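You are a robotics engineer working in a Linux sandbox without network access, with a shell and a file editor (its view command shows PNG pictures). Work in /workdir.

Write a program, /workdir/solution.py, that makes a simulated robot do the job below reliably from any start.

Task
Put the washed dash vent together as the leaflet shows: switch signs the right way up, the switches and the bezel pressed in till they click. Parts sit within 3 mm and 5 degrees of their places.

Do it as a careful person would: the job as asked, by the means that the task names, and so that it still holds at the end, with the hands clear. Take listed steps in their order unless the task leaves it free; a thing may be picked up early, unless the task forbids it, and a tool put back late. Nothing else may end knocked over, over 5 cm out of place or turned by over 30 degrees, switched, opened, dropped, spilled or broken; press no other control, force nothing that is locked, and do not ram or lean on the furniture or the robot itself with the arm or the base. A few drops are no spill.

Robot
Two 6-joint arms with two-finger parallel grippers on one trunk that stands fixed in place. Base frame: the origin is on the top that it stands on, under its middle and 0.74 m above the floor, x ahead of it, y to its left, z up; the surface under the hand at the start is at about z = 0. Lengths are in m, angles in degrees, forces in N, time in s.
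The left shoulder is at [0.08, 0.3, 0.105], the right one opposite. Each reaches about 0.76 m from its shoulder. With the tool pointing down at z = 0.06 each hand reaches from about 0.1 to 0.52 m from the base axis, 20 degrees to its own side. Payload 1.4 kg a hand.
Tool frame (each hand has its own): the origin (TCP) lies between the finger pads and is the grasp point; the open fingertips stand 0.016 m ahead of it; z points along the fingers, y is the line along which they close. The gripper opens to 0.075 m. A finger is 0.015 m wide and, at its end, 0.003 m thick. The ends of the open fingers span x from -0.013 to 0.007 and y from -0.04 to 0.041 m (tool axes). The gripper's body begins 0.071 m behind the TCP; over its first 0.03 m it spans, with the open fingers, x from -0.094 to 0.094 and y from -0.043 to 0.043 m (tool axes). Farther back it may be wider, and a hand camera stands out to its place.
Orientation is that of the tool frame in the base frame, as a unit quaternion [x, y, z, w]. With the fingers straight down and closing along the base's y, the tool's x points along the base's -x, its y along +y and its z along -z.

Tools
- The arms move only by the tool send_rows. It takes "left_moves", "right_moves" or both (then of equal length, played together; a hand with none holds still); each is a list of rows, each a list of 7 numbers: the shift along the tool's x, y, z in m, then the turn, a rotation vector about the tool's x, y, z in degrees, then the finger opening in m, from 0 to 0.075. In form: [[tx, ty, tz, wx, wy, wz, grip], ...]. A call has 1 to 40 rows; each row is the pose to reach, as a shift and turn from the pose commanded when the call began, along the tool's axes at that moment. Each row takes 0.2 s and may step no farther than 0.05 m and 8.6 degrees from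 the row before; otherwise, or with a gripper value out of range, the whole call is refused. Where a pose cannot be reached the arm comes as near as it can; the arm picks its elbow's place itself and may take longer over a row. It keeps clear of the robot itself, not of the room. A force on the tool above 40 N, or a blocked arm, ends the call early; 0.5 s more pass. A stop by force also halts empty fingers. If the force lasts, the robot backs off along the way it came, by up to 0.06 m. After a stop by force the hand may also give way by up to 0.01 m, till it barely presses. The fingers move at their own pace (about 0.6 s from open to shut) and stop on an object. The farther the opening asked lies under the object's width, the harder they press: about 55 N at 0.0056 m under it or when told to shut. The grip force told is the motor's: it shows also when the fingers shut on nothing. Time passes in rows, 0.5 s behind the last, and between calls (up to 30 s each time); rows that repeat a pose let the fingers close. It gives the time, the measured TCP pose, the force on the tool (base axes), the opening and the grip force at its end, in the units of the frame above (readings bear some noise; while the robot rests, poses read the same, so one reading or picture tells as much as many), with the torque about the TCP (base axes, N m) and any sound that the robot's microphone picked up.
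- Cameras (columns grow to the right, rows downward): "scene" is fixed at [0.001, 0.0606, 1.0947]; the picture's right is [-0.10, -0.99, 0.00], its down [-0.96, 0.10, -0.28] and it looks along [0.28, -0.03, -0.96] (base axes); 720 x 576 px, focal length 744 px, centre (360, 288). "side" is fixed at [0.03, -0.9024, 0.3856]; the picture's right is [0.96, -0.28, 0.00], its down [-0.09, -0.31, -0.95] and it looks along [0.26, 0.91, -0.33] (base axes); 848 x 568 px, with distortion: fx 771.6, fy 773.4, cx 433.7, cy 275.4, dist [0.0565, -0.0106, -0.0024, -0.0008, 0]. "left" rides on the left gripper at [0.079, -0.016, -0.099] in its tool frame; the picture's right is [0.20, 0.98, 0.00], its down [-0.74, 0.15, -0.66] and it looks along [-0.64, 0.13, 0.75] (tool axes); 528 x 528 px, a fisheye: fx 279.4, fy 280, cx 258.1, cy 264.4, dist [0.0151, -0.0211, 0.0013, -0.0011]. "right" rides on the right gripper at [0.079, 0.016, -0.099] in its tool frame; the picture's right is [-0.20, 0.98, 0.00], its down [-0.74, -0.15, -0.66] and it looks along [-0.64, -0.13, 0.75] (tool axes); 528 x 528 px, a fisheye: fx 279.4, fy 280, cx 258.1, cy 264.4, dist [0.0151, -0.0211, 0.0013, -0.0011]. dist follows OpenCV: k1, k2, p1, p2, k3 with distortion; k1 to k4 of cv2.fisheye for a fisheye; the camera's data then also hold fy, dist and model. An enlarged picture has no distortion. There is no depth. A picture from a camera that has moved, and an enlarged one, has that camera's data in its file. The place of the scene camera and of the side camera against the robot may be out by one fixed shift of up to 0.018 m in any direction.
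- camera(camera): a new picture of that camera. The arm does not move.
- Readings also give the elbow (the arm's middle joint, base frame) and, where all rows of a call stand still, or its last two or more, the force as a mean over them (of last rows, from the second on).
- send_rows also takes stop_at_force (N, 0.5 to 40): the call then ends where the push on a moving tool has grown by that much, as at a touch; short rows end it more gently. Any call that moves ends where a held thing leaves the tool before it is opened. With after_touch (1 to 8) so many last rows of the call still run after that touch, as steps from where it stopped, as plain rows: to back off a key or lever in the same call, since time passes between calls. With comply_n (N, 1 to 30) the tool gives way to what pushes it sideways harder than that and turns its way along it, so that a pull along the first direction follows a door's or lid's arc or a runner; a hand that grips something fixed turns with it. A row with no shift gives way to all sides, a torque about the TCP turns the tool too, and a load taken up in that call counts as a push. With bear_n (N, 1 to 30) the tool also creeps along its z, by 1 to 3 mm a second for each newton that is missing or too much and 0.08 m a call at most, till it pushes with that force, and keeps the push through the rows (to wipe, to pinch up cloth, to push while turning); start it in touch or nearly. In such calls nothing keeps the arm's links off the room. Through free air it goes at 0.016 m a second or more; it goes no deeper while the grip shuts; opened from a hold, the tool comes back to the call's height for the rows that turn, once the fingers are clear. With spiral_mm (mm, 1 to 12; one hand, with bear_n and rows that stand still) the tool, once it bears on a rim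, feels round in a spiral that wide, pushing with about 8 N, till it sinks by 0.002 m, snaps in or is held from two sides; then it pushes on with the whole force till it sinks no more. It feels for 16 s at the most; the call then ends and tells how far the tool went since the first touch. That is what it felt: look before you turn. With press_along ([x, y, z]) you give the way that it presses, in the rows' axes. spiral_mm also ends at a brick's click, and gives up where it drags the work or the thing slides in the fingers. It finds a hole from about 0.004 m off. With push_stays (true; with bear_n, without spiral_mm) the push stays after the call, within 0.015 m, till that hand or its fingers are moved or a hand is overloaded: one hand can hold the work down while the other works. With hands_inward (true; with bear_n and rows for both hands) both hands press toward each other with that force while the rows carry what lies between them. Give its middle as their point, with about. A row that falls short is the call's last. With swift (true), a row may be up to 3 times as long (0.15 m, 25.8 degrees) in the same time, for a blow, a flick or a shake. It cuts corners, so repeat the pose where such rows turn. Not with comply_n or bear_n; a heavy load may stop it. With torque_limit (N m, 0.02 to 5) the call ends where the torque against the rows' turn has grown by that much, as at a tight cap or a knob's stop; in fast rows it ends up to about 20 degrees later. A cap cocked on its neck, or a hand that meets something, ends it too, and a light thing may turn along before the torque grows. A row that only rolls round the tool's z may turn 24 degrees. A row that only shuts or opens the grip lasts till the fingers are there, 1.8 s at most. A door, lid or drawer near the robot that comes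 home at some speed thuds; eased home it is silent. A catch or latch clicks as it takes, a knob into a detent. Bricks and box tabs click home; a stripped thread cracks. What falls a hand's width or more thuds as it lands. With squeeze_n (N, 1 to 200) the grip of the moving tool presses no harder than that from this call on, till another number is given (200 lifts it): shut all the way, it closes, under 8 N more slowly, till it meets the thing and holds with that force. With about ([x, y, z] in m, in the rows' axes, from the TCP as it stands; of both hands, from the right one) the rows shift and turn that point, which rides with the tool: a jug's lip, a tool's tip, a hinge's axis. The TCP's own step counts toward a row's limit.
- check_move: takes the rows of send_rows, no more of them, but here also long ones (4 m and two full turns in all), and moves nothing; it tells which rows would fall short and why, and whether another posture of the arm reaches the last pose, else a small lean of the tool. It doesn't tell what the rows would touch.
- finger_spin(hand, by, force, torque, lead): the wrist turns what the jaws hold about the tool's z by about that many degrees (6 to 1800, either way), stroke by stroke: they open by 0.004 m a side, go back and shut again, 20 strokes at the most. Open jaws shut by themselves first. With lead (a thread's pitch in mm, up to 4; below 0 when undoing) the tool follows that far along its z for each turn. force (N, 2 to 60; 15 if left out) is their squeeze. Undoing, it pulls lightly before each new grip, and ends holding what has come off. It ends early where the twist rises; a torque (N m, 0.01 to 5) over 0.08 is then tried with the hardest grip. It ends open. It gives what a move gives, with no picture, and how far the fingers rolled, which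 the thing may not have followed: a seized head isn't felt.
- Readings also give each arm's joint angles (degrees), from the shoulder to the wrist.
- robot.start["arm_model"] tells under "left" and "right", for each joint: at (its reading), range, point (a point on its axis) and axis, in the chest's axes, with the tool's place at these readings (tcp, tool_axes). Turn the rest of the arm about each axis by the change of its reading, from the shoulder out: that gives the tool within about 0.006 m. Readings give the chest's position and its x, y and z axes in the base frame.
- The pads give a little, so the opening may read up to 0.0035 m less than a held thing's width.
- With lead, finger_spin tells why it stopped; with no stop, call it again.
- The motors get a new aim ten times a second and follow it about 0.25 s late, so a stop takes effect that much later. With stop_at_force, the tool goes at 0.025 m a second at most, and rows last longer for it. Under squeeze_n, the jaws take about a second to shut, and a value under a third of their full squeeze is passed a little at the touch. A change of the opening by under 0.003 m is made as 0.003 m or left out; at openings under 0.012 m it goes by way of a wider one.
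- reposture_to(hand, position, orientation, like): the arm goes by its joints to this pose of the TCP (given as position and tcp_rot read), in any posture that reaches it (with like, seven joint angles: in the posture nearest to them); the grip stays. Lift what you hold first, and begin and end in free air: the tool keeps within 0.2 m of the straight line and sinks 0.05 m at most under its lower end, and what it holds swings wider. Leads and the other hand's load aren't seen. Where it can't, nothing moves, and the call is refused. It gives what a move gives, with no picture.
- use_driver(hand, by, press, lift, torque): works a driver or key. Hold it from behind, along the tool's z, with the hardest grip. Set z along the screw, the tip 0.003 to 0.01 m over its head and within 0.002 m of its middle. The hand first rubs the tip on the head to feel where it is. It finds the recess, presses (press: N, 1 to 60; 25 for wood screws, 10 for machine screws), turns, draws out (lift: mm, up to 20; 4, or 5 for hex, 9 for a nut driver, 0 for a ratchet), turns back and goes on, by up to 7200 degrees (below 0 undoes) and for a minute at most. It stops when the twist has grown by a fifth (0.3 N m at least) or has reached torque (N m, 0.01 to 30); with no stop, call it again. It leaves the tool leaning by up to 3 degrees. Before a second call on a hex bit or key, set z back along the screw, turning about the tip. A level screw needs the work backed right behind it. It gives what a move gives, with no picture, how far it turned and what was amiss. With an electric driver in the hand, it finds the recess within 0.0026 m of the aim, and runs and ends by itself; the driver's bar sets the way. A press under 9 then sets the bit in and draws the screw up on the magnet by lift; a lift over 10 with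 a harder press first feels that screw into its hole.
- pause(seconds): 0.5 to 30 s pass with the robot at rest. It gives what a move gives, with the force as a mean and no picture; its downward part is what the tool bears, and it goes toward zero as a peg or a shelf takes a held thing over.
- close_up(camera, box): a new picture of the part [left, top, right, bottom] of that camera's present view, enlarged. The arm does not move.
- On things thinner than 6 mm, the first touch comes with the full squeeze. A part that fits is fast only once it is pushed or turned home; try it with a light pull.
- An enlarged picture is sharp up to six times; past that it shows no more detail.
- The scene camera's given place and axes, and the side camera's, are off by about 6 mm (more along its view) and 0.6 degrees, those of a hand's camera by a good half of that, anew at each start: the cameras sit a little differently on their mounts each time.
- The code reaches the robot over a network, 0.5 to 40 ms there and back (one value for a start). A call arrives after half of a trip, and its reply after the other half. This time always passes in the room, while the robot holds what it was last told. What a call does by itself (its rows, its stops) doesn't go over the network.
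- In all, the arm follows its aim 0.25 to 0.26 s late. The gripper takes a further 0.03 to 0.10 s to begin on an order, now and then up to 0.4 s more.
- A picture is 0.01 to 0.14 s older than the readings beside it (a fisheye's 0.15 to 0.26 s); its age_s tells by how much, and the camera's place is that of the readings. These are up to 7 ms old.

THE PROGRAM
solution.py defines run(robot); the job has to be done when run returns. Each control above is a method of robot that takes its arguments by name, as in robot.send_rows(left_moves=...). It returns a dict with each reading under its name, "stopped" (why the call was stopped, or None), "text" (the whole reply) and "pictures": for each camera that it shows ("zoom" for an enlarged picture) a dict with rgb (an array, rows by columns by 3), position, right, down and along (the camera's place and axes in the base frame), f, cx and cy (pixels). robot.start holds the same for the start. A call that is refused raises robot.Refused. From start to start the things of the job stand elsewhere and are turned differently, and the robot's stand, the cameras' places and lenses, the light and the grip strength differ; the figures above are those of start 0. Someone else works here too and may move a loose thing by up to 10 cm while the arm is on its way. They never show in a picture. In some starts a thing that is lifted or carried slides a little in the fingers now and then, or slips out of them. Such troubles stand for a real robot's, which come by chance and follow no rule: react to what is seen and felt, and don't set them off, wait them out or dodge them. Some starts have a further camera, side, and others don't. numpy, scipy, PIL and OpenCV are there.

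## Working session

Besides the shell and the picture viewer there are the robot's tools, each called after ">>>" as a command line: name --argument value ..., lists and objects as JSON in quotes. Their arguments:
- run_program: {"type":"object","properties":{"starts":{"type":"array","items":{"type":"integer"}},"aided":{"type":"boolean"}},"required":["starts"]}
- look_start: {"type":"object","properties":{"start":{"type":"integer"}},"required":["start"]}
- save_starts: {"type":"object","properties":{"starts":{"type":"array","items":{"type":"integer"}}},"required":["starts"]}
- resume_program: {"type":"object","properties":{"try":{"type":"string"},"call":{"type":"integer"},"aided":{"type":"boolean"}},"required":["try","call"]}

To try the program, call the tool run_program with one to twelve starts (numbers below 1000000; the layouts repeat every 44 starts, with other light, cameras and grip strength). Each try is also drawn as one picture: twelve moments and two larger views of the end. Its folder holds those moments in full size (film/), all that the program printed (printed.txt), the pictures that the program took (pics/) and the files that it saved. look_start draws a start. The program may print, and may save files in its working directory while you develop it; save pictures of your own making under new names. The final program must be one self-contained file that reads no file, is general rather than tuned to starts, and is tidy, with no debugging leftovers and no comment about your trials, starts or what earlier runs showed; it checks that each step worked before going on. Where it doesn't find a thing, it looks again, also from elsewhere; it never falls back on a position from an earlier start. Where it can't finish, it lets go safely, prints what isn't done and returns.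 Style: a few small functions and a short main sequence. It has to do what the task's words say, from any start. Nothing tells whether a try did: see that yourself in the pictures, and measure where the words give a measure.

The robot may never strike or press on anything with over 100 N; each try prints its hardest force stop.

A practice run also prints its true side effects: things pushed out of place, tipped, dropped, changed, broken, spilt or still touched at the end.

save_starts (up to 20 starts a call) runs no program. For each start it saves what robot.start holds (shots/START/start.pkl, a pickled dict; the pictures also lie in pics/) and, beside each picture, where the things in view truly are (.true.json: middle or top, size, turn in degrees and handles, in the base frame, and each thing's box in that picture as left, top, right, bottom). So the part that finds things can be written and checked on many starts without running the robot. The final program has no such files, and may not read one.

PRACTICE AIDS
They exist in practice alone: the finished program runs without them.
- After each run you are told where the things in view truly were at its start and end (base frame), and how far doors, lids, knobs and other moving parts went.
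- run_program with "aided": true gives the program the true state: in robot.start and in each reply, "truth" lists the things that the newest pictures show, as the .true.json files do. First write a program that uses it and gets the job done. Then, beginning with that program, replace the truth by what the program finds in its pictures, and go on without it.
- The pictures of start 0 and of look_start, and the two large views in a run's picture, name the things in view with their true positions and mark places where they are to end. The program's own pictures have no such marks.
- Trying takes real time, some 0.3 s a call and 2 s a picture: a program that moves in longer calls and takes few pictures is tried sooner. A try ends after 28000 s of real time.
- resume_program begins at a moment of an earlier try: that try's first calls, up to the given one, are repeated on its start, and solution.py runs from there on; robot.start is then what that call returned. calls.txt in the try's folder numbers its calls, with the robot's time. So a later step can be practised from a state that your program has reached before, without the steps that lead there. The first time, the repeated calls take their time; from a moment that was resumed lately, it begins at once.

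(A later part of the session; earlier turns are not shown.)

```bash
cd /workdir && cat src/m_main.py && cat src/l_skills.py
```

```text
# ---------------------------------------------------------------- the job

SLIDERS = [(SLIDER, shift(0, y, 72.5) @ ACROSS) for y in (67, -67)]     # they tip easily, so they are looked at again
JOB = [*((SHORT, shift(0, y, 42.8)) for y in (86, 48, -48, -86)),
       *SLIDERS,
       *((LONG, shift(x, y, 72.5) @ ACROSS) for y in (67, -67) for x in (23, -23)),
       *((THUMBWHEEL, shift(0, y, 62)) for y in (131, -131)),
       (HAZARD_SWITCH, shift(27, 0, 81)), (DEMISTER_SWITCH, shift(0, 0, 81)), (LOCK_SWITCH, shift(-27, 0, 81)),
       *SLIDERS, (FRONT, shift(z=75.5)), *SLIDERS]


def calibrate(bench, arm):
    """Finds a hand's camera on its hand, and the arm's errors over the housing."""
    for x, y in ((0, 160), (-20, 0)):
        bench.overlook([arm], shift(x, arm.sign * y, TOP + 20))


def next_step(bench, part, seat):
    ground, grips = bench.ground(part), part.kind.grips
    if holder := bench.holder(part):
        grips = np.append(grips, holder.hold)
        starts = np.full((2, len(grips)), np.inf)
        starts[bench.arms.index(holder), -1] = 0
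    else:
        starts = efforts(bench.arms, ground, part.shape, part.frame[None], grips, SKEWED)[:, 0]
    return plan(bench.arms, ground, part, grips, starts, shift(z=part.kind.travel) @ seat @ part.kind.twins)


def advance(bench, part, seat):
    """Takes a part one step nearer to its seat."""
    if not (part.sighted or part.on_housing() or bench.holder(part)):
        arm = bench.overlook(bench.arms, shift(*part.middle()))
        sight(bench, arm, part, 12)
        if any(norm(part.middle() - one.shoulder()) < 170 for one in bench.arms):
            bench.park(arm)
    step = next_step(bench, part, seat)
    if step.arm.load is not part:
        pick(bench, step.arm, part, step.grip)
    elif step.action == "table":
        put_down(bench, step.arm, step.frame)
    elif step.action == "hand":
        hand_over(bench, step.arm, step.frame, step.next_grip)
    else:
        fit_in(bench, step.arm, seat, step.frame)


def choose(bench, kind, seat):
    """The part to go on with: one that is in this seat or under way, else the least tried of its kind."""
    for part in bench.parts:
        if part.kind is kind and (part.is_near(seat, 1, 1) if part.seated else bench.holder(part) or part.on_housing()):
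            return part
    for part in bench.loose(kind):
        if part.tries >= 4:
            bench.forget(part)
    if bench.stale or not bench.loose(kind):
        bench.survey(kind)
    return min(bench.loose(kind), key=lambda part: (part.tries, -part.score))


def install(bench, kind, seat):
    """Sees to it that a part of this kind sits upright in this seat and, if it is one that clicks, has clicked."""
    part = choose(bench, kind, seat)
    part.seated, part.tries = False, part.tries + 1
    if part.tries % 4 == 0 and bench.holder(part):
        set_aside(bench, bench.holder(part))
    for _ in range(8):
        if bench.holder(part) or not part.on_housing() or not inspect(bench, part, seat):
            advance(bench, part, seat)
        elif kind is SLIDER and not part.is_near(seat, 3.5, 3):
            straighten(bench, seat)
        elif kind.push is not None and not any(arm.clicked for arm in bench.arms):
            press_home(bench, kind, seat)
        else:
            part.frame, part.seated = seat, True
            return
    raise Setback(f"the {kind.name} doesn't get to its place")


def withdraw(bench, arm):
    """Takes a hand clear of what it was at, and finds out whether it still holds its part."""
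    arm.send([arm.aim])
    if (part := arm.load) and not holds(arm, arm.hold):
        let_go(arm, arm.tool() @ inv(arm.hold["pose"]))
        bench.dropped = True
        if not part.on_housing() or part.middle()[2] > TOP + 40:
            bench.forget(part)
    if not arm.load and bench.other(arm).load and norm((arm.tool() - bench.other(arm).tool())[:3, 3]) < 100:
        back_off(arm)
    if (room := bench.ground().clearance(place(arm.tool(), bulk(arm)), MARGIN)) < MARGIN:
        rise(arm, min(MARGIN + 10 - room, 60))
    if arm.joints[2] > 120 and not arm.load:
        bench.park(arm)


def persist(bench, action, *arguments, tries=4):
    """Does something, and after each setback again in another posture; tells whether it got done."""
    for arm in bench.arms:
        arm.shunned.clear()
    for _ in range(tries):
        try:
            action(bench, *arguments)
            return True
        except Exception as trouble:
            note("SETBACK", repr(trouble), [(one.name, one.lineno) for one in traceback.extract_tb(trouble.__traceback__)[-4:]])
            print("setback:", trouble)
        arm, posture = bench.latest
        arm.shunned.append(posture)
        for arm in bench.arms:
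                withdraw(bench, arm)
    return False


def run(robot):
    bench, steps = Bench(robot), list(JOB)
    for arm in bench.arms:
        persist(bench, calibrate, arm)
    while steps and persist(bench, install, *steps[0], tries=16):
        steps.pop(0)
    for arm in bench.arms:
        if arm.load:
            persist(bench, set_aside, arm)
        persist(bench, Bench.park, arm)
    missing = [kind.name for kind, count in KINDS.items() if sum(part.kind is kind and part.seated for part in bench.parts) < count]
    print("not done: " + ", ".join(missing) if missing else "the vent is put together")

# ---------------------------------------------------------------- taking and putting

def stance(bench, arm, part, frame, grip, skews=SQUARE):
    """The tool's pose for a part at a pose, how high above that the way is free, and the skew that it takes."""
    ground = bench.ground(part)
    options = [(*stances(arm, ground, part.shape, frame[None], np.array([grip]), *skew, skews is SKEWED), skew) for skew in skews]
    costs, tools, lifts, skew = min(options, key=lambda option: option[0][0])
    if np.isinf(costs[0]):
        raise Setback(f"the {arm.side} hand has no room at the {part.kind.name}")
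    return tools[0], lifts[0], skew


def holds(arm, grip):
    return max(grip["width"] - 4, 1.2) < arm.opening < grip["width"] + 2.5


def close_on(arm, part, grip):
    """Shuts the fingers on a part. It comes into line between them or jams askew, in which case it can't be seated so."""
    arm.set_grip(0)
    note("  closed %.1f of %.1f" % (arm.opening, grip["width"]))
    if not holds(arm, grip):
        arm.set_grip(grip["width"] + 2 * SLACK)
        part.sighted = False
        raise Setback(f"the {arm.side} hand missed the {part.kind.name}")
    pinch = grip["pose"] @ shift(z=PINCH)
    off = gap(pinch, inv(part.frame) @ arm.tool() @ shift(z=PINCH))
    askew = norm(off[[3, 5]]) > 7 and arm.opening > grip["width"] - 0.45
    arm.load, arm.hold, arm.play = part, grip.copy(), 1.5
    arm.hold["pose"] = pinch @ twist(off * (1, 0, 1, askew, 1, askew)) @ shift(z=-PINCH)
    arm.hold["seats"] &= not askew
    askew and note("  askew", off)


def let_go(arm, frame, slack=SLACK):
    """Opens the fingers on a part that is to come to rest at a pose."""
    arm.load.frame, arm.load = frame, None
    arm.set_grip(arm.hold["width"] + 2 * slack)


def rise(arm, height):
    start = arm.tool()
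    arm.glide(lifted(arm, start, min(height, 18)))
    if height > 20:
        arm.glide(lifted(arm, start, height), 20)


def back_off(arm):
    arm.glide(arm.tool() @ shift(z=-20))
    arm.glide(arm.tool() @ shift(z=-70), 15)


def pick(bench, arm, part, grip):
    arm.grip = grip["width"] + 2 * SLACK
    tool, lift, skew = stance(bench, arm, part, part.frame, grip, SKEWED)
    note("pick", part.kind.name, arm.side, part.frame[:3, 3], "width", grip["width"], "tool z", tool[:3, 2] * 10, skew)
    bench.visit(arm, lifted(arm, tool, lift))
    sight(bench, arm, part, 12)
    tool, lift, _ = stance(bench, arm, part, part.frame, grip, [skew])
    above = part.corners()[:, 2].max() + 8 - place(tool, (0, 0, 16))[2]
    arm.reach(lifted(arm, tool, min(above, lift)), 12)
    sight(bench, arm, part, 4)
    tool, lift, _ = stance(bench, arm, part, part.frame, grip, [skew])
    arm.reach(tool)
    if norm(gap(tool, arm.tool())[:3]) > 6:
        raise Setback(f"the {arm.side} hand doesn't get to the {part.kind.name}")
    if grip["floor"] and (floor := bench.ground(part).clearance(place(arm.tool(), hand_points(round(arm.opening))[0]), 1)) < 11:
        arm.glide(shift(z=-floor - 3.5) @ arm.tool())
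    close_on(arm, part, grip)
    rise(arm, lift)
    check_hold(arm)


def bring(bench, arm, frame):
    """Takes the held part to where it is free above a pose, and tells how high that is."""
    tool, lift, _ = stance(bench, arm, arm.load, frame, arm.hold)
    bench.visit(arm, lifted(arm, tool, lift))
    return lift


def put_down(bench, arm, frame):
    note("put down", arm.load.kind.name, frame[:3, 3])
    lift = bring(bench, arm, frame)
    check_hold(arm)
    tool = stance(bench, arm, arm.load, frame, arm.hold)[0]
    arm.reach(shift(z=12) @ tool, 12)
    arm.glide(shift(z=-2.5) @ tool, 4)
    let_go(arm, frame)
    rise(arm, lift)


def set_aside(bench, arm):
    """Puts the held part on the table in whichever way is easiest; if need be from just above it, or as it hangs."""
    part, ground = arm.load, bench.ground()
    hanging = resting(part.shape, turn(y=180) @ pose(axes=arm.hold["pose"][:3, :3].T))
    for rests, height in itertools.product(((part.kind.rests[:, None] @ EITHER_WAY).reshape(-1, 4, 4), [hanging]), (0, 5, 15)):
        frames = table_poses(bench.arms, ground, part.kind, rests)
        costs = efforts(bench.arms, ground, part.shape, shift(z=height) @ frames, np.array([arm.hold]))[bench.arms.index(arm), :, 0]
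        if np.isfinite(costs).any():
            break
    put_down(bench, arm, shift(z=height) @ frames[costs.argmin()])
    part.frame, part.sighted = frames[costs.argmin()], False


def hand_over(bench, giver, frame, grip):
    note("hand over", giver.load.kind.name, "from", giver.side)
    part, taker = giver.load, bench.other(giver)
    bench.visit(giver, frame @ giver.hold["pose"])
    check_hold(giver)
    part.frame, taker.grip = giver.tool() @ inv(giver.hold["pose"]), grip["width"] + 2 * SLACK
    bench.go(taker, taker.solve(part.frame @ grip["pose"] @ shift(z=-90)))
    bench.locate(taker)
    for off, behind in ((16, 25), (4, 0)):
        sight(bench, taker, part, off)
        taker.reach(part.frame @ grip["pose"] @ shift(z=-behind), 10 if behind else 6)
    close_on(taker, part, grip)
    let_go(giver, part.frame)
    back_off(giver)
    bench.park(giver)
    check_hold(taker)


# ---------------------------------------------------------------- seating

def hover(bench, arm, goal, height):
    """Holds a part still at that height over a pose, and looks how it is placed."""
    arm.reach(shift(z=height) @ goal @ arm.hold["pose"], 12)
    arm.settle(shift(z=height) @ goal @ arm.hold["pose"])
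    aim_at(bench, arm, goal)


def lower(bench, arm, goal, beyond):
    """Lowers a part to a pose, aiming that far beyond it, and tells how far off it has come to rest."""
    arm.glide(shift(z=-beyond) @ goal @ arm.hold["pose"], 3.5)
    return aim_at(bench, arm, goal)


def drop_in(bench, arm, seat, mouth):
    """Sets a vane's tabs on their slots, lets it go and nudges it to both sides, so that it drops."""
    for along in (0, 0, 1.5, -1.5, 3, -3):
        hover(bench, arm, mouth @ shift(x=along), 20)
        off = lower(bench, arm, mouth @ shift(x=along), 2)
        if 2 < off[2] < 7:
            off = lower(bench, arm, mouth @ shift(x=along), 5)
        if off[2] < 2 and abs(off[0]) < 1.3 and abs(off[1]) < 3.5 and norm(off[3:]) < 6:
            break
    else:
        raise Setback(f"the {arm.load.kind.name} doesn't go in")
    let_go(arm, seat, 3)
    start = shift(z=-3) @ arm.tool()
    for side in (1, -1, 0):
        arm.glide(start @ shift(y=side * 7), 2)
    arm.set_grip(arm.hold["width"] + 2 * SLACK)


def feel_in(bench, arm, seat, mouth):
    """Sets a part on the mouth of its place, feels round till it sinks in, and lets it go in its seat."""
    for _ in range(3):
        hover(bench, arm, mouth, 8)
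        height = lower(bench, arm, mouth, 7)[2]
        if height > -3:
            if not arm.send([arm.aim] * 3, bear_n=6, spiral_mm=3, press_along=(-arm.tool()[2, :3]).tolist()):
                arm.send([arm.solve(shift(z=-15) @ arm.tool())], stop_at_force=1)
            height = aim_at(bench, arm, mouth)[2]
        if height < -1.5 and lower(bench, arm, seat, 2)[2] < max(5, arm.load.kind.travel / 2):
            return let_go(arm, seat, 4)
    raise Setback(f"the {arm.load.kind.name} doesn't go in")


def fit_in(bench, arm, seat, twin):
    """Puts the held part in its seat; twin is the pose at the seat's mouth in which its grip was planned."""
    kind, mouth = arm.load.kind, shift(z=arm.load.kind.travel) @ seat
    arm.hold["pose"] = inv(mouth) @ twin @ arm.hold["pose"]
    note("seat", kind.name, arm.side, mouth[:3, 3], "tool z", (mouth @ arm.hold["pose"])[:3, 2] * 10)
    for one in bench.arms:
        one.clicked = False
    bring(bench, arm, mouth)
    bench.watcher = None
    if kind.name.endswith("vane"):
        with contextlib.suppress(Setback):
            bench.watcher = bench.overlook([bench.other(arm)], mouth, BROADSIDE, FROM_AFAR)
        note("  watcher", bench.watcher and (bench.watcher.eye()[:3, 3], bench.watcher.joints))
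    aim_at(bench, arm, mouth)
    (drop_in if kind.name.endswith("vane") else feel_in)(bench, arm, seat, mouth)
    rise(arm, 35)


def press(arm):
    """Presses straight down, harder and harder, till it clicks or the force is high; then eases off."""
    start = arm.aim
    for aim in arm.chain.solve(pose(np.outer(np.arange(8, 121, 8), (0, 0, -1))) @ arm.chain.forward(start)):
        if arm.chain.room(aim) < 0.5 or arm.send([aim] * 3) or arm.clicked or arm.force[2] > 37:
            break
        note("   press", arm.force, place(arm.tool(), (0, 0, 16)))
    note("  pressed", arm.clicked, arm.force, place(arm.tool(), (0, 0, 16)))
    arm.send(arm.spaced([arm.aim, start, start], 20))


def come_down(bench, spot, opening, depth):
    """Brings the fingertips of a hand that could go that much deeper to 5 mm over a place; gives the arm and its pose there."""
    tools = np.array([shift(z=45) @ spot @ way @ turn(y=180 + tilt) @ shift(z=-16) for way in EITHER_WAY for tilt in (0, 12, -12)])
    arm, tool = bench.approach(bench.arms, tools, opening, 45 + depth)
    arm.reach(shift(z=-30) @ tool, 12)
    bench.register(arm, arm.look(spot[:3, 3] + box(110, 110, 0)))
    arm.reach(shift(z=-40) @ tool)
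    return arm, shift(z=-45) @ tool


def straighten(bench, seat):
    """Squeezes the knob of a slider that leans in its slots."""
    arm, tool = come_down(bench, shift(z=0.5) @ seat, 22, 0)
    arm.settle(tool)
    note("  straighten", gap(tool, arm.tool()))
    for opening in (0, 22):
        arm.set_grip(opening)
    rise(arm, 30)


def press_home(bench, kind, seat):
    """Presses a part with the fingertips until it clicks; a next try is made in another posture."""
    arm, tool = come_down(bench, seat, kind.push, 90)
    arm.glide(tool)
    press(arm)
    rise(arm, 30)
    arm.shunned.append(bench.latest[1])
```

```bash
cd /workdir && cat src/j_bench.py src/f_arm.py src/g_ground.py
```

```text
# ---------------------------------------------------------------- the bench

LOOKOUTS = [(-90, 90), (110, 90), (0, 380), (250, 300), (-170, 200), (0, 0)]     # where each hand looks, on its own side


def viewpoints(slant, distances=(200, 240, 280), rolls=(0,)):
    """Poses of a tool whose camera looks at the origin, from that many degrees off the upright."""
    return [turn(y=180 - slant) @ shift(z=-distance) @ turn(z=roll) @ turn(y=aside) @ shift(-79, 0, 99)
            for distance in distances for roll in rolls for aside in (22, 10, 0)]


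STEEP, SHALLOW, FROM_AFAR = viewpoints(30), viewpoints(45), viewpoints(55, (280, 340, 400), range(0, 360, 45))
BROADSIDE = yaws((45, 135, 70, 90, 110, 250, 270, 290, 225, 315))


class Bench:
    """The robot, and what it knows of the things on the table."""

    def __init__(self, robot):
        self.scene, self.arms = SceneCamera(robot), [Arm(robot, side) for side in ("left", "right")]
        self.base, self.leaflet = self.scene.base(), self.scene.leaflet()
        self.fixed = [(SURROUNDS, np.eye(4)), (TRUNK, self.base), (LEAFLET_STAND, self.leaflet)]
        self.parts, self.missed, self.stale, self.dropped = [], [], True, False
        self.watcher = None     # the arm whose camera looks at a vane in the other hand
        self.latest = self.arms[0], PARKED      # the arm that was last sent somewhere, and its posture there
        for arm in self.arms:
            arm.base = self.base

    def other(self, arm):
        return self.arms[arm is self.arms[0]]

    def holder(self, part):
        return next((arm for arm in self.arms if arm.load is part), None)

    def lying(self, without=None):
        """The parts that no hand holds."""
        return [part for part in self.parts if part is not without and not self.holder(part)]

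    def loose(self, kind):
        return [part for part in self.parts if part.kind is kind and not part.seated]

    def forget(self, part):
        self.parts.remove(part)
        self.missed.append(part)
        self.stale = True

    def ground(self, without=None):
        return Ground(self.fixed + [(part.shape, part.frame) for part in self.lying(without)])

    def go(self, arm, joints):
        if arm.chain.room(joints) < 1:
            raise Setback(f"the {arm.side} arm can't reach there")
        arm.travel(route(arm, self.other(arm), self.ground(), joints))

    def park(self, arm):
        if np.abs(arm.joints - PARKED).max() > 5:
            self.go(arm, PARKED)

    def visit(self, arm, tool):
        """Takes a hand to a pose, with an empty other arm out of its way, and finds where it truly is."""
        if not self.other(arm).load:
            self.park(self.other(arm))
        self.latest = arm, arm.solve(tool)
        self.go(*self.latest)
        if arm.mounted < 0.7 and not arm.load:
            arm.find_mount()
        self.locate(arm)

    def approach(self, arms, tools, opening, depth=0):
        """Takes an empty hand to the easiest of these poses that is clear, and from which it could go that deep."""
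        ground, costs = self.ground(), []
        free = ground.clearance(place(tools, np.vstack(hand_points(opening))), 40) > 30
        for arm in arms:
            joints, other = arm.solve(tools), self.other(arm)
            clear = (arm_clear(arm, ground, joints) > 0) & (not other.load or apart(arm.balls(joints), other.balls(other.joints)) > 30)
            cost = strain(arm, joints) + strain(arm, arm.solve(shift(z=-depth) @ tools)) + 5 * tools[:, 2, 2] + tools[:, 2, 3] / 100
            costs.append(np.where(free & clear, cost + norm(joints - arm.joints, axis=1) / 80, np.inf))
        if np.isinf(np.min(costs)):
            raise Setback("no hand gets there")
        side, way = np.unravel_index(np.argmin(costs), np.shape(costs))
        arms[side].grip = opening
        self.visit(arms[side], tools[way])
        return arms[side], tools[way]

    def overlook(self, arms, frame, sides=EVERY_WAY, views=STEEP + SHALLOW):
        """Takes a hand to where its camera has a good view of a place, from one of these sides; gives its arm."""
        return self.approach(arms, (frame @ sides[:, None] @ views).reshape(-1, 4, 4), 40)[0]

    def hiding(self, arm, without=None):
        """The things that may hide something from a hand's camera, with their poses in its frame."""
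        near = [part for part in self.lying(without) if norm(part.frame[:2, 3] - arm.tool()[:2, 3]) < 160 or part.on_housing()]
        held = [(arm.load.shape, inv(arm.hold["pose"] @ arm.mount))] if arm.load not in (None, without) else []
        other = self.other(arm)
        return [(part.shape, inv(arm.eye()) @ part.frame) for part in near] + held + [
            (hand_shape(round(other.opening)), inv(arm.eye()) @ other.tool())]

    def locate(self, arm):
        """Corrects an arm's errors from where its camera sees the housing and the racks."""
        picture, expected, hiding = arm.look(), inv(arm.eye()), self.hiding(arm)
        doubt = 4 * arm.doubt_at(np.eye(4)) + spread(1, 1, 1, 0.05, 0.05, 0.05)
        fit = search_edges(picture, FIXTURES, [expected], 12, doubt, hiding, 2, 2)
        if fit.support < 0.72 and len(picture.edges_of(FIXTURES, expected, hiding)[0]) > 300:
            wider = search_widely(picture, FIXTURES, expected, arm.eye_slopes() @ FIRST_DOUBT @ arm.eye_slopes().T, hiding)
            note("  locate wider %.2f %.2f" % (fit.support, wider.support))
            if wider.support > max(fit.support + 0.1, 0.7):
                fit, arm.doubt = wider, arm.doubt + FIRST_DOUBT / 4
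            elif fit.support < 0.58:
                raise Setback(f"the {arm.side} camera doesn't make out the housing and the racks")
        before = arm.tool()
        if fit.support > 0.62 and fit.least > 0.4 and fit.count > 60:
            arm.learn(fit)
        note("  locate", arm.side, "%.2f %.2f" % (fit.support, fit.least), fit.count, gap(before, arm.tool()))

    def register(self, arm, picture):
        """Corrects an arm's errors from a close picture of the housing."""
        doubt = 4 * arm.doubt_at(np.eye(4)) + spread(0.5, 0.5, 0.5, 0.05, 0.05, 0.05)
        fit = fit_edges(picture, HOUSING, inv(arm.eye()), doubt, self.hiding(arm), (12, 6, 3, 2))
        before = arm.tool()
        if fit.support > 0.6 and fit.count > 40:
            arm.learn(fit)
        note("  register %.2f" % fit.support, fit.count, gap(before, arm.tool()))

    def trust(self, camera, part):
        """Lowers a find's score where it can't lie, where none was found before, or where a close look should show it better."""
        sunk = Ground(self.fixed).clearance(place(part.frame, part.shape.points)[:, None], 0) < -14
        if sunk.mean() > 0.2 or (camera is not self.scene and part.score < 0.5):
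            part.score = 0
        elif camera is self.scene:
            part.score *= 0.6 ** sum(other.kind is part.kind and norm(other.middle() - part.middle()) < 20 for other in self.missed)
        return part

    def search(self, camera):
        """Looks through a camera for the parts that are still missing; after a drop, also on top of the housing."""
        bodies = [box(100, 294, (0, TOP)), box(50, 336, (0, 27)), place(self.leaflet @ LEANING, LEAFLET.corners)]
        bodies += [place(self.base, solid.corners) for solid in TRUNK.solids[1:]]
        bodies += [middle + box(*[1.4 * size] * 3) for arm in self.arms if arm is not camera
                   for middle, size in zip(arm.balls(arm.joints), BALLS)]
        seated = [place(part.frame, solid.corners) for part in self.parts if part.seated for solid in part.shape.solids]
        overview = Overview(camera)
        for region, hiding in [(~ON_TOP, bodies), (ON_TOP, seated)][:1 + self.dropped]:
            overview.keep_to(region, hiding)
            for kind, count in KINDS.items():
                if missing := count - sum(part.kind is kind for part in self.parts):
                    self.parts += overview.find(kind, missing, self.lying(), functools.partial(self.trust, camera))
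        note("survey", [(part.kind.name[:4], *part.frame[:3, 3].round().astype(int).tolist(), round(float(part.score), 2)) for part in self.lying() if not part.seated])

    def survey(self, kind):
        """Finds the loose parts anew. If none of this kind shows, the hands go and look."""
        for arm in self.arms:
            self.park(arm)
        self.parts, self.stale = [part for part in self.parts if part.seated], False
        self.search(self.scene)
        for (x, y), arm in itertools.product(LOOKOUTS, self.arms):
            if self.loose(kind):
                return
            with contextlib.suppress(Setback):
                self.search(self.overlook([arm], shift(x, arm.sign * y, 40)))
        raise Setback(f"no {kind.name} is to be seen")

# ---------------------------------------------------------------- an arm

BAND = np.array([0.33, 0.65, 0.68, 0.45, 0.33, 0.42])       # how far friction lets each joint rest from its aim
SHAKE = np.array([0.6, 1.0, -1.1, 0.8, 0.5, 0.8])           # a swing that frees each joint
PLAY = np.array([0.35, 0.1, 0.1, 0.1, 0.2, 0.2])            # the share of that lag that the link adds to its motor's
LOCAL = np.array([0.15, 0.12, 0.15, 0.2, 0.2, 0.25])        # joint errors that hold only near one posture
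FIRST_DOUBT = spread(15, 15, 4, 0.6, 0.6, 1, 2, 2, 2, 0.4, 0.4, 0.4, 1, 1, 1, 2, 2, 2.5, 0.01, 0.1, 0.15, 0.3, 0.3, 0.01, *LOCAL)
BALLS = np.array([55, 45, 45, 60, 40, 40, 45, 40, 45, 45, 75, 35, 25, 35])


class Setback(Exception):
    """A step did not come out as it should."""


class Arm:
    """One arm. It learns how its true poses in the work frame differ from its readings.

    errors holds the base's and the tool's offsets, the joints' offsets, their give under weight, and local errors.
    """

    def __init__(self, robot, side):
        start = robot.start
        self.robot, self.side, self.sign = robot, side, 1 if side == "left" else -1
        self.load, self.hold, self.play = None, None, 0.0     # the part in hand, its grip, and how far that may be off
        self.mounted, self.clicked, self.shunned = 0.0, False, []
        self.chain = Chain(start["arm_model"][side],
                           pose(np.array(start["chest position"]) * 1000, np.array(start["chest axes"]).T))
        self.read(start)
        self.aim, self.grip, self.base = self.joints.copy(), 75.0, np.eye(4)
        self.wide = Picture(start["pictures"][side])
        self.mount = inv(self.chain.forward(self.joints)) @ self.wide.pose
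        self.mount[:3, 3] = 79, np.copysign(16.3, self.mount[1, 3]), -99.8
        self.errors = np.r_[np.zeros(18), 0, 0.05, 0.1, 0.8, 0.6, 0, np.zeros(6)]
        self.doubt = FIRST_DOUBT.copy()

    def read(self, reply):
        joints = np.array(reply[self.side + "_joint angles"])[self.chain.used]
        told = pose(np.array(reply[self.side + "_position"]) * 1000,
                    Rotation.from_quat(reply[self.side + "_tcp_rot"]).as_matrix())
        tool = self.chain.forward(joints)
        slopes = gap(tool, self.chain.forward(joints + 0.01 * np.eye(6))) / 0.01
        self.joints = joints + np.linalg.solve(slopes @ slopes.T + 1.5 * np.eye(6), slopes @ gap(tool, told))
        self.opening, self.reply = reply[self.side + "_opening"] * 1000, reply
        self.clicked |= any(sound in str(reply.get("heard")) for sound in ("snap", "click"))
        self.force = np.array(reply.get(self.side + "_mean force", reply[self.side + "_ft_force"]))

    def bend(self, joints, errors):
        return errors[..., 12:18] + errors[..., 18:24] * self.chain.loads(joints) + errors[..., 24:]

    def tool_at(self, joints, errors=None):
        errors = self.errors if errors is None else errors
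        chain = self.chain.forward(joints + self.bend(joints, errors))
        return twist(errors[..., :6]) @ self.base @ chain @ twist(errors[..., 6:12])

    def tool(self, errors=None):
        return self.tool_at(self.joints - PLAY * np.clip(self.aim - self.joints, -2 * BAND, 2 * BAND), errors)

    def eye(self):
        return self.tool() @ self.mount

    def solve(self, goals):
        """The joint readings at which the tool truly has these poses."""
        joints = self.chain.solve(inv(self.stand()) @ goals @ inv(twist(self.errors[6:12])))
        return joints - self.bend(joints - self.bend(joints, self.errors), self.errors)

    def stand(self):
        """The base's pose in the work frame."""
        return twist(self.errors[:6]) @ self.base

    def shoulder(self):
        return place(self.stand(), self.chain.points[0])

    def balls(self, joints):
        """Centres of balls that cover the arm and its hand, of the sizes in BALLS."""
        shoulder, elbow, bend, wrist = np.moveaxis(self.chain.hinges(self.chain.links(joints))[0][..., 1:5, :], -2, 0)
        motor = (self.chain.links(joints)[..., 3, :, :] @ np.r_[self.chain.points[4] - (45, 0, 0), 1])[..., :3]
        bones = np.stack([*np.linspace(shoulder, elbow, 4), *np.linspace(elbow, bend, 4)[1:], wrist, motor], axis=-2)
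        hand = place(self.tool_at(joints), [(-45, 0, -125), (-40, 0, -65), (-10, 0, -10), (40, 0, -120), (90, 0, -110)])
        return np.concatenate([place(self.stand(), bones), hand], axis=-2)

    def eye_slopes(self):
        """How the work frame, as the camera sees it, moves with each of the errors."""
        nudged = self.tool(self.errors + 0.01 * np.eye(len(self.errors))) @ self.mount
        return gap(inv(self.eye()), inv(nudged)).T / 0.01

    def doubt_at(self, frame):
        """The covariance of where the camera should see a pose of the work frame."""
        slopes = carry(frame) @ self.eye_slopes()
        return slopes @ self.doubt @ slopes.T

    def learn(self, fit):
        """Takes in a fit of the fixtures."""
        slopes = self.eye_slopes()
        self.doubt = inv(inv(self.doubt) + slopes.T @ fit.knowledge @ slopes)
        self.errors = self.errors + self.doubt @ slopes.T @ fit.knowledge @ gap(inv(self.eye()), fit.frame)

    def look(self, points=None, masked=True):
        """A picture of the hand's camera: the whole view, or enlarged round these points of the work frame."""
        if points is None:
            picture = Picture(self.robot.camera(camera=self.side)["pictures"][self.side])
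        else:
            picture = enlarged(self.robot, self.side, self.wide, place(inv(self.eye()), points))
        for corners in fingers(self.opening) + [palm(self.opening)] if masked else ():
            picture.block(place(inv(self.mount), corners), 0.8)
        return picture

    def find_mount(self):
        """Finds where the camera sits on the hand, from where it sees the fingers."""
        outline = Shape(*map(Block, fingers(self.opening)))
        outline.sharp[:] = False
        outline.one[outline.points[:, 2] < -49] = outline.two[outline.points[:, 2] < -49] = 0
        picture = self.look(place(self.tool(), box(10, self.opening + 30, (-40, 25))), masked=False)
        guesses = [shift(z=nearer) @ inv(self.mount) for nearer in range(-16, 17, 4)]
        fit = search_edges(picture, outline, guesses, 70, told_in(inv(self.mount), spread(8, 8, 8, 0.3, 0.3, 0.3)), scale=2, tries=8)
        note("mount", self.side, "%.2f" % fit.support, inv(fit.frame)[:3, 3])
        if fit.support > max(self.mounted, 0.55):
            self.mount, self.mounted = inv(fit.frame), fit.support

    def rows(self, path):
        steps = gap(self.chain.forward(self.aim), self.chain.forward(np.array(path))) / (1000, 1000, 1000, 1, 1, 1)
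        return [[*step, self.grip / 1000] for step in steps.tolist()]

    def meets_body(self, joints):
        """Whether the robot would stop short of a posture to keep clear of itself."""
        rows = np.array(self.rows(np.linspace(self.aim, joints, 11)[1:]))
        for before, row in zip(rows[:, 3:6], rows[1:, 3:6]):
            row -= 360 * unit(row) * (norm(row - before) > 180)
        text = self.robot.check_move(**{self.side + "_moves": rows.tolist()})["text"]
        return "posture" in text and "other arm" not in text

    def send(self, path, **options):
        """Runs the aim through these joint angles and tells why it stopped, if it did."""
        before = self.joints
        for first in range(0, len(path), 40):
            piece = path[first:first + 40]
            self.read(self.robot.send_rows(**{self.side + "_moves": self.rows(piece)}, **options))
            self.aim, stopped = np.array(piece[-1]), self.reply["stopped"]
            if stopped and "blocked" in stopped and np.abs(self.aim - self.joints).max() < 1.5:
                self.aim, stopped = self.joints.copy(), None
            if stopped or "out of reach" in self.reply["text"]:
                note("   short", self.reply["stopped"], self.joints, self.aim)
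                self.aim = self.joints.copy()
                break
        kept = np.exp(-0.01 - norm(self.joints - before) / 60)
        scale = np.r_[np.ones(24), np.full(6, kept)]
        self.errors, self.doubt = self.errors * scale, self.doubt * np.outer(scale, scale)
        self.doubt[24:, 24:] += np.diag(LOCAL ** 2 * (1 - kept ** 2))
        return stopped

    def spaced(self, stops, longest=42.0):
        """Joint angles that lead through the stops, in steps of the tool of up to that many mm."""
        path = []
        for start, stop in zip(stops, stops[1:]):
            tools = self.chain.forward(np.linspace(start, stop, 7))
            steps = 6 * gap(tools[:-1], tools[1:])
            count = int(np.maximum(norm(steps[:, :3], axis=1), 5.6 * norm(steps[:, 3:], axis=1)).max() / longest) + 1
            path += list(np.linspace(start, stop, count + 1)[1:])

    def travel(self, stops, longest=42.0):
        path = self.spaced([self.aim, *stops, stops[-1], stops[-1]], longest)
        for piece in np.array_split(path, len(path) // 41 + 1):
            stopped = self.send(piece)
            self.aim = np.clip(self.aim, self.joints - 1.5 * BAND, self.joints + 1.5 * BAND)
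            if stopped or np.abs(piece[-1] - self.joints).max() > 5:
                raise Setback(f"the {self.side} arm fell short ({stopped})")

    def set_grip(self, opening, **options):
        self.grip = float(np.clip(opening, 0, 75))
        self.send([self.aim], **options)

    def glide(self, goal, step=6.0, band=BAND):
        """Goes straight to a pose, with each joint's aim ahead by what its friction takes."""
        way = gap(self.tool(), goal)
        count = int(max(norm(way[:3]), 2 * norm(way[3:])) / step) + 1
        path = self.solve(self.tool() @ twist(np.outer(np.arange(1, count + 1) / count, way)))
        if self.chain.room(path).min() < 0.3:
            raise Setback(f"the {self.side} arm is at the end of its reach")
        path += band * np.clip((path - self.joints) / 0.25, -1, 1)
        if stopped := self.send(self.spaced([self.aim, *path, path[-1]])):
            raise Setback(f"the {self.side} arm was stopped ({stopped})")

    def reach(self, goal, step=6.0):
        """Glides to a pose, and again where it has come to rest off it, then with the lag that each joint has shown."""
        band = BAND
        for _ in range(3):
            self.glide(goal, step, band)
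            note("    reach", gap(goal, self.tool()), "lag", (self.aim - self.joints) / BAND, "short", (self.solve(goal) - self.joints) / BAND)
            if norm(gap(goal, self.tool())[:3]) < 2:
                break
            band = np.clip((self.aim - self.joints) * np.sign(self.solve(goal) - self.joints), BAND, 2.2 * BAND)

    def settle(self, goal):
        """Comes to rest at a near pose with a dying swing, which friction can't hold short of it."""
        swing = self.solve(goal) + np.outer(np.r_[np.linspace(1.3, 0.3, 12) * (-1) ** np.arange(12), 0], SHAKE)
        for _ in range(2):
            self.send(self.spaced([self.aim, *swing]))
            self.aim = self.joints.copy()
            if np.abs(gap(goal, self.tool())).max() < 1.5:
                break

# ---------------------------------------------------------------- keeping clear

MARGIN = 14     # a hand on its way stays this far from everything
LOOSE = 32      # no loose part stands higher than this
PARKED = np.array([-140, 10, 80, 80, 90, 0.0])


class Ground:
    """The height of what stands on the table, in cells of 1 mm."""

    LOW, SIZE = np.array([-450, -900]), np.array([1000, 1800])

    def __init__(self, items):
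        self.heights, self.widened = np.zeros(self.SIZE[::-1], np.int16), {}
        solids = [(solid, frame, place(frame, solid.corners)) for shape, frame in items for solid in shape.solids]
        for solid, frame, corners in sorted(solids, key=lambda item: item[2][:, 2].max()):
            rings = [self.cell(place(frame, ring)) for ring in solid.rings] or [cv2.convexHull(self.cell(corners))]
            cv2.fillPoly(self.heights, rings, int(round(corners[:, 2].max())))

    def cell(self, points):
        return np.clip(np.round(points[..., :2] - self.LOW), 0, self.SIZE - 1).astype(np.int32)

    def clearance(self, points, beside):
        """How far each set of points is above all that is within that many mm beside it."""
        if beside not in self.widened:
            disc = cv2.getStructuringElement(cv2.MORPH_ELLIPSE if beside < 15 else cv2.MORPH_RECT, (2 * beside + 1,) * 2)
            self.widened[beside] = cv2.dilate(self.heights, disc)
        column, row = np.moveaxis(self.cell(points), -1, 0)
        return (points[..., 2] - self.widened[beside][row, column]).min(axis=-1)


def arm_clear(arm, ground, joints):
    """How far the forearm and the wrist keep off the ground."""
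    return ground.clearance(arm.balls(joints)[..., 4:9, :], 50) - 50


def apart(balls, other_balls):
    """How far two arms are from each other."""
    return (norm(balls[..., :, None, :] - other_balls[..., None, :, :], axis=-1) - BALLS - BALLS[:, None]).min(axis=(-1, -2))


def bulk(arm):
    """Points of the hand and of what it holds, in the tool's frame."""
    carried = [place(inv(arm.hold["pose"]), arm.load.shape.points[::4])] if arm.load else []
    return np.vstack(hand_points(round(max(arm.opening, arm.grip))) + carried)


def route(arm, other, ground, goal):
    """The shortest free way to a posture, by way of raised postures at either end."""
    points, other_balls = bulk(arm), other.balls(other.joints)

    def margins(joints):
        hand = place(arm.tool_at(joints), points)
        return np.array([arm.chain.room(joints), ground.clearance(hand, MARGIN) - MARGIN, ground.clearance(hand, 2) - MARGIN,
                         hand[..., 2].min(axis=-1) - LOOSE - MARGIN, arm_clear(arm, ground, joints),
                         apart(arm.balls(joints), other_balls)]).T

    def free(start, end):
        along = margins(np.linspace(start, end, int(np.abs(end - start).max() / 1.5) + 2))
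        return (along > np.minimum(along[[0, -1]].min(axis=0), 0) - 1.5).all()

    def raised(joints):
        lifted = arm.solve(pose([(0, 0, z) for z in (25, 50, 90, 140)]) @ arm.tool_at(joints))
        leaned = joints + np.outer((6, 12, 20, 30), (0, -1, 0, 0, 0, 0))
        folded = np.array([(joints[0] - swing, -15, 85, pitch, 90, joints[5]) for swing in (0, 30) for pitch in (40, 70)])
        near, folded = (stops[margins(stops).min(axis=1) > 0] for stops in (np.vstack([lifted, leaned]), folded))
        stops = [[stop] for stop in (*near, *folded) if free(joints, stop)]
        return [[]] + stops + [way + [stop] for way in stops[:3] for stop in folded if free(way[0], stop)]

    if free(arm.joints, goal):
        return [goal]
    ways = [([arm.joints] + first, last[::-1] + [goal]) for first, last in itertools.product(raised(arm.joints), raised(goal))]
    for first, last in sorted(ways, key=lambda way: norm(np.diff(way[0] + way[1], axis=0), axis=1).sum()):
        if free(first[-1], last[0]):
            return [stop for stop in first[1:] + last for _ in range(2)][:-1]
    raise Setback(f"the {arm.side} arm finds no free way")
```

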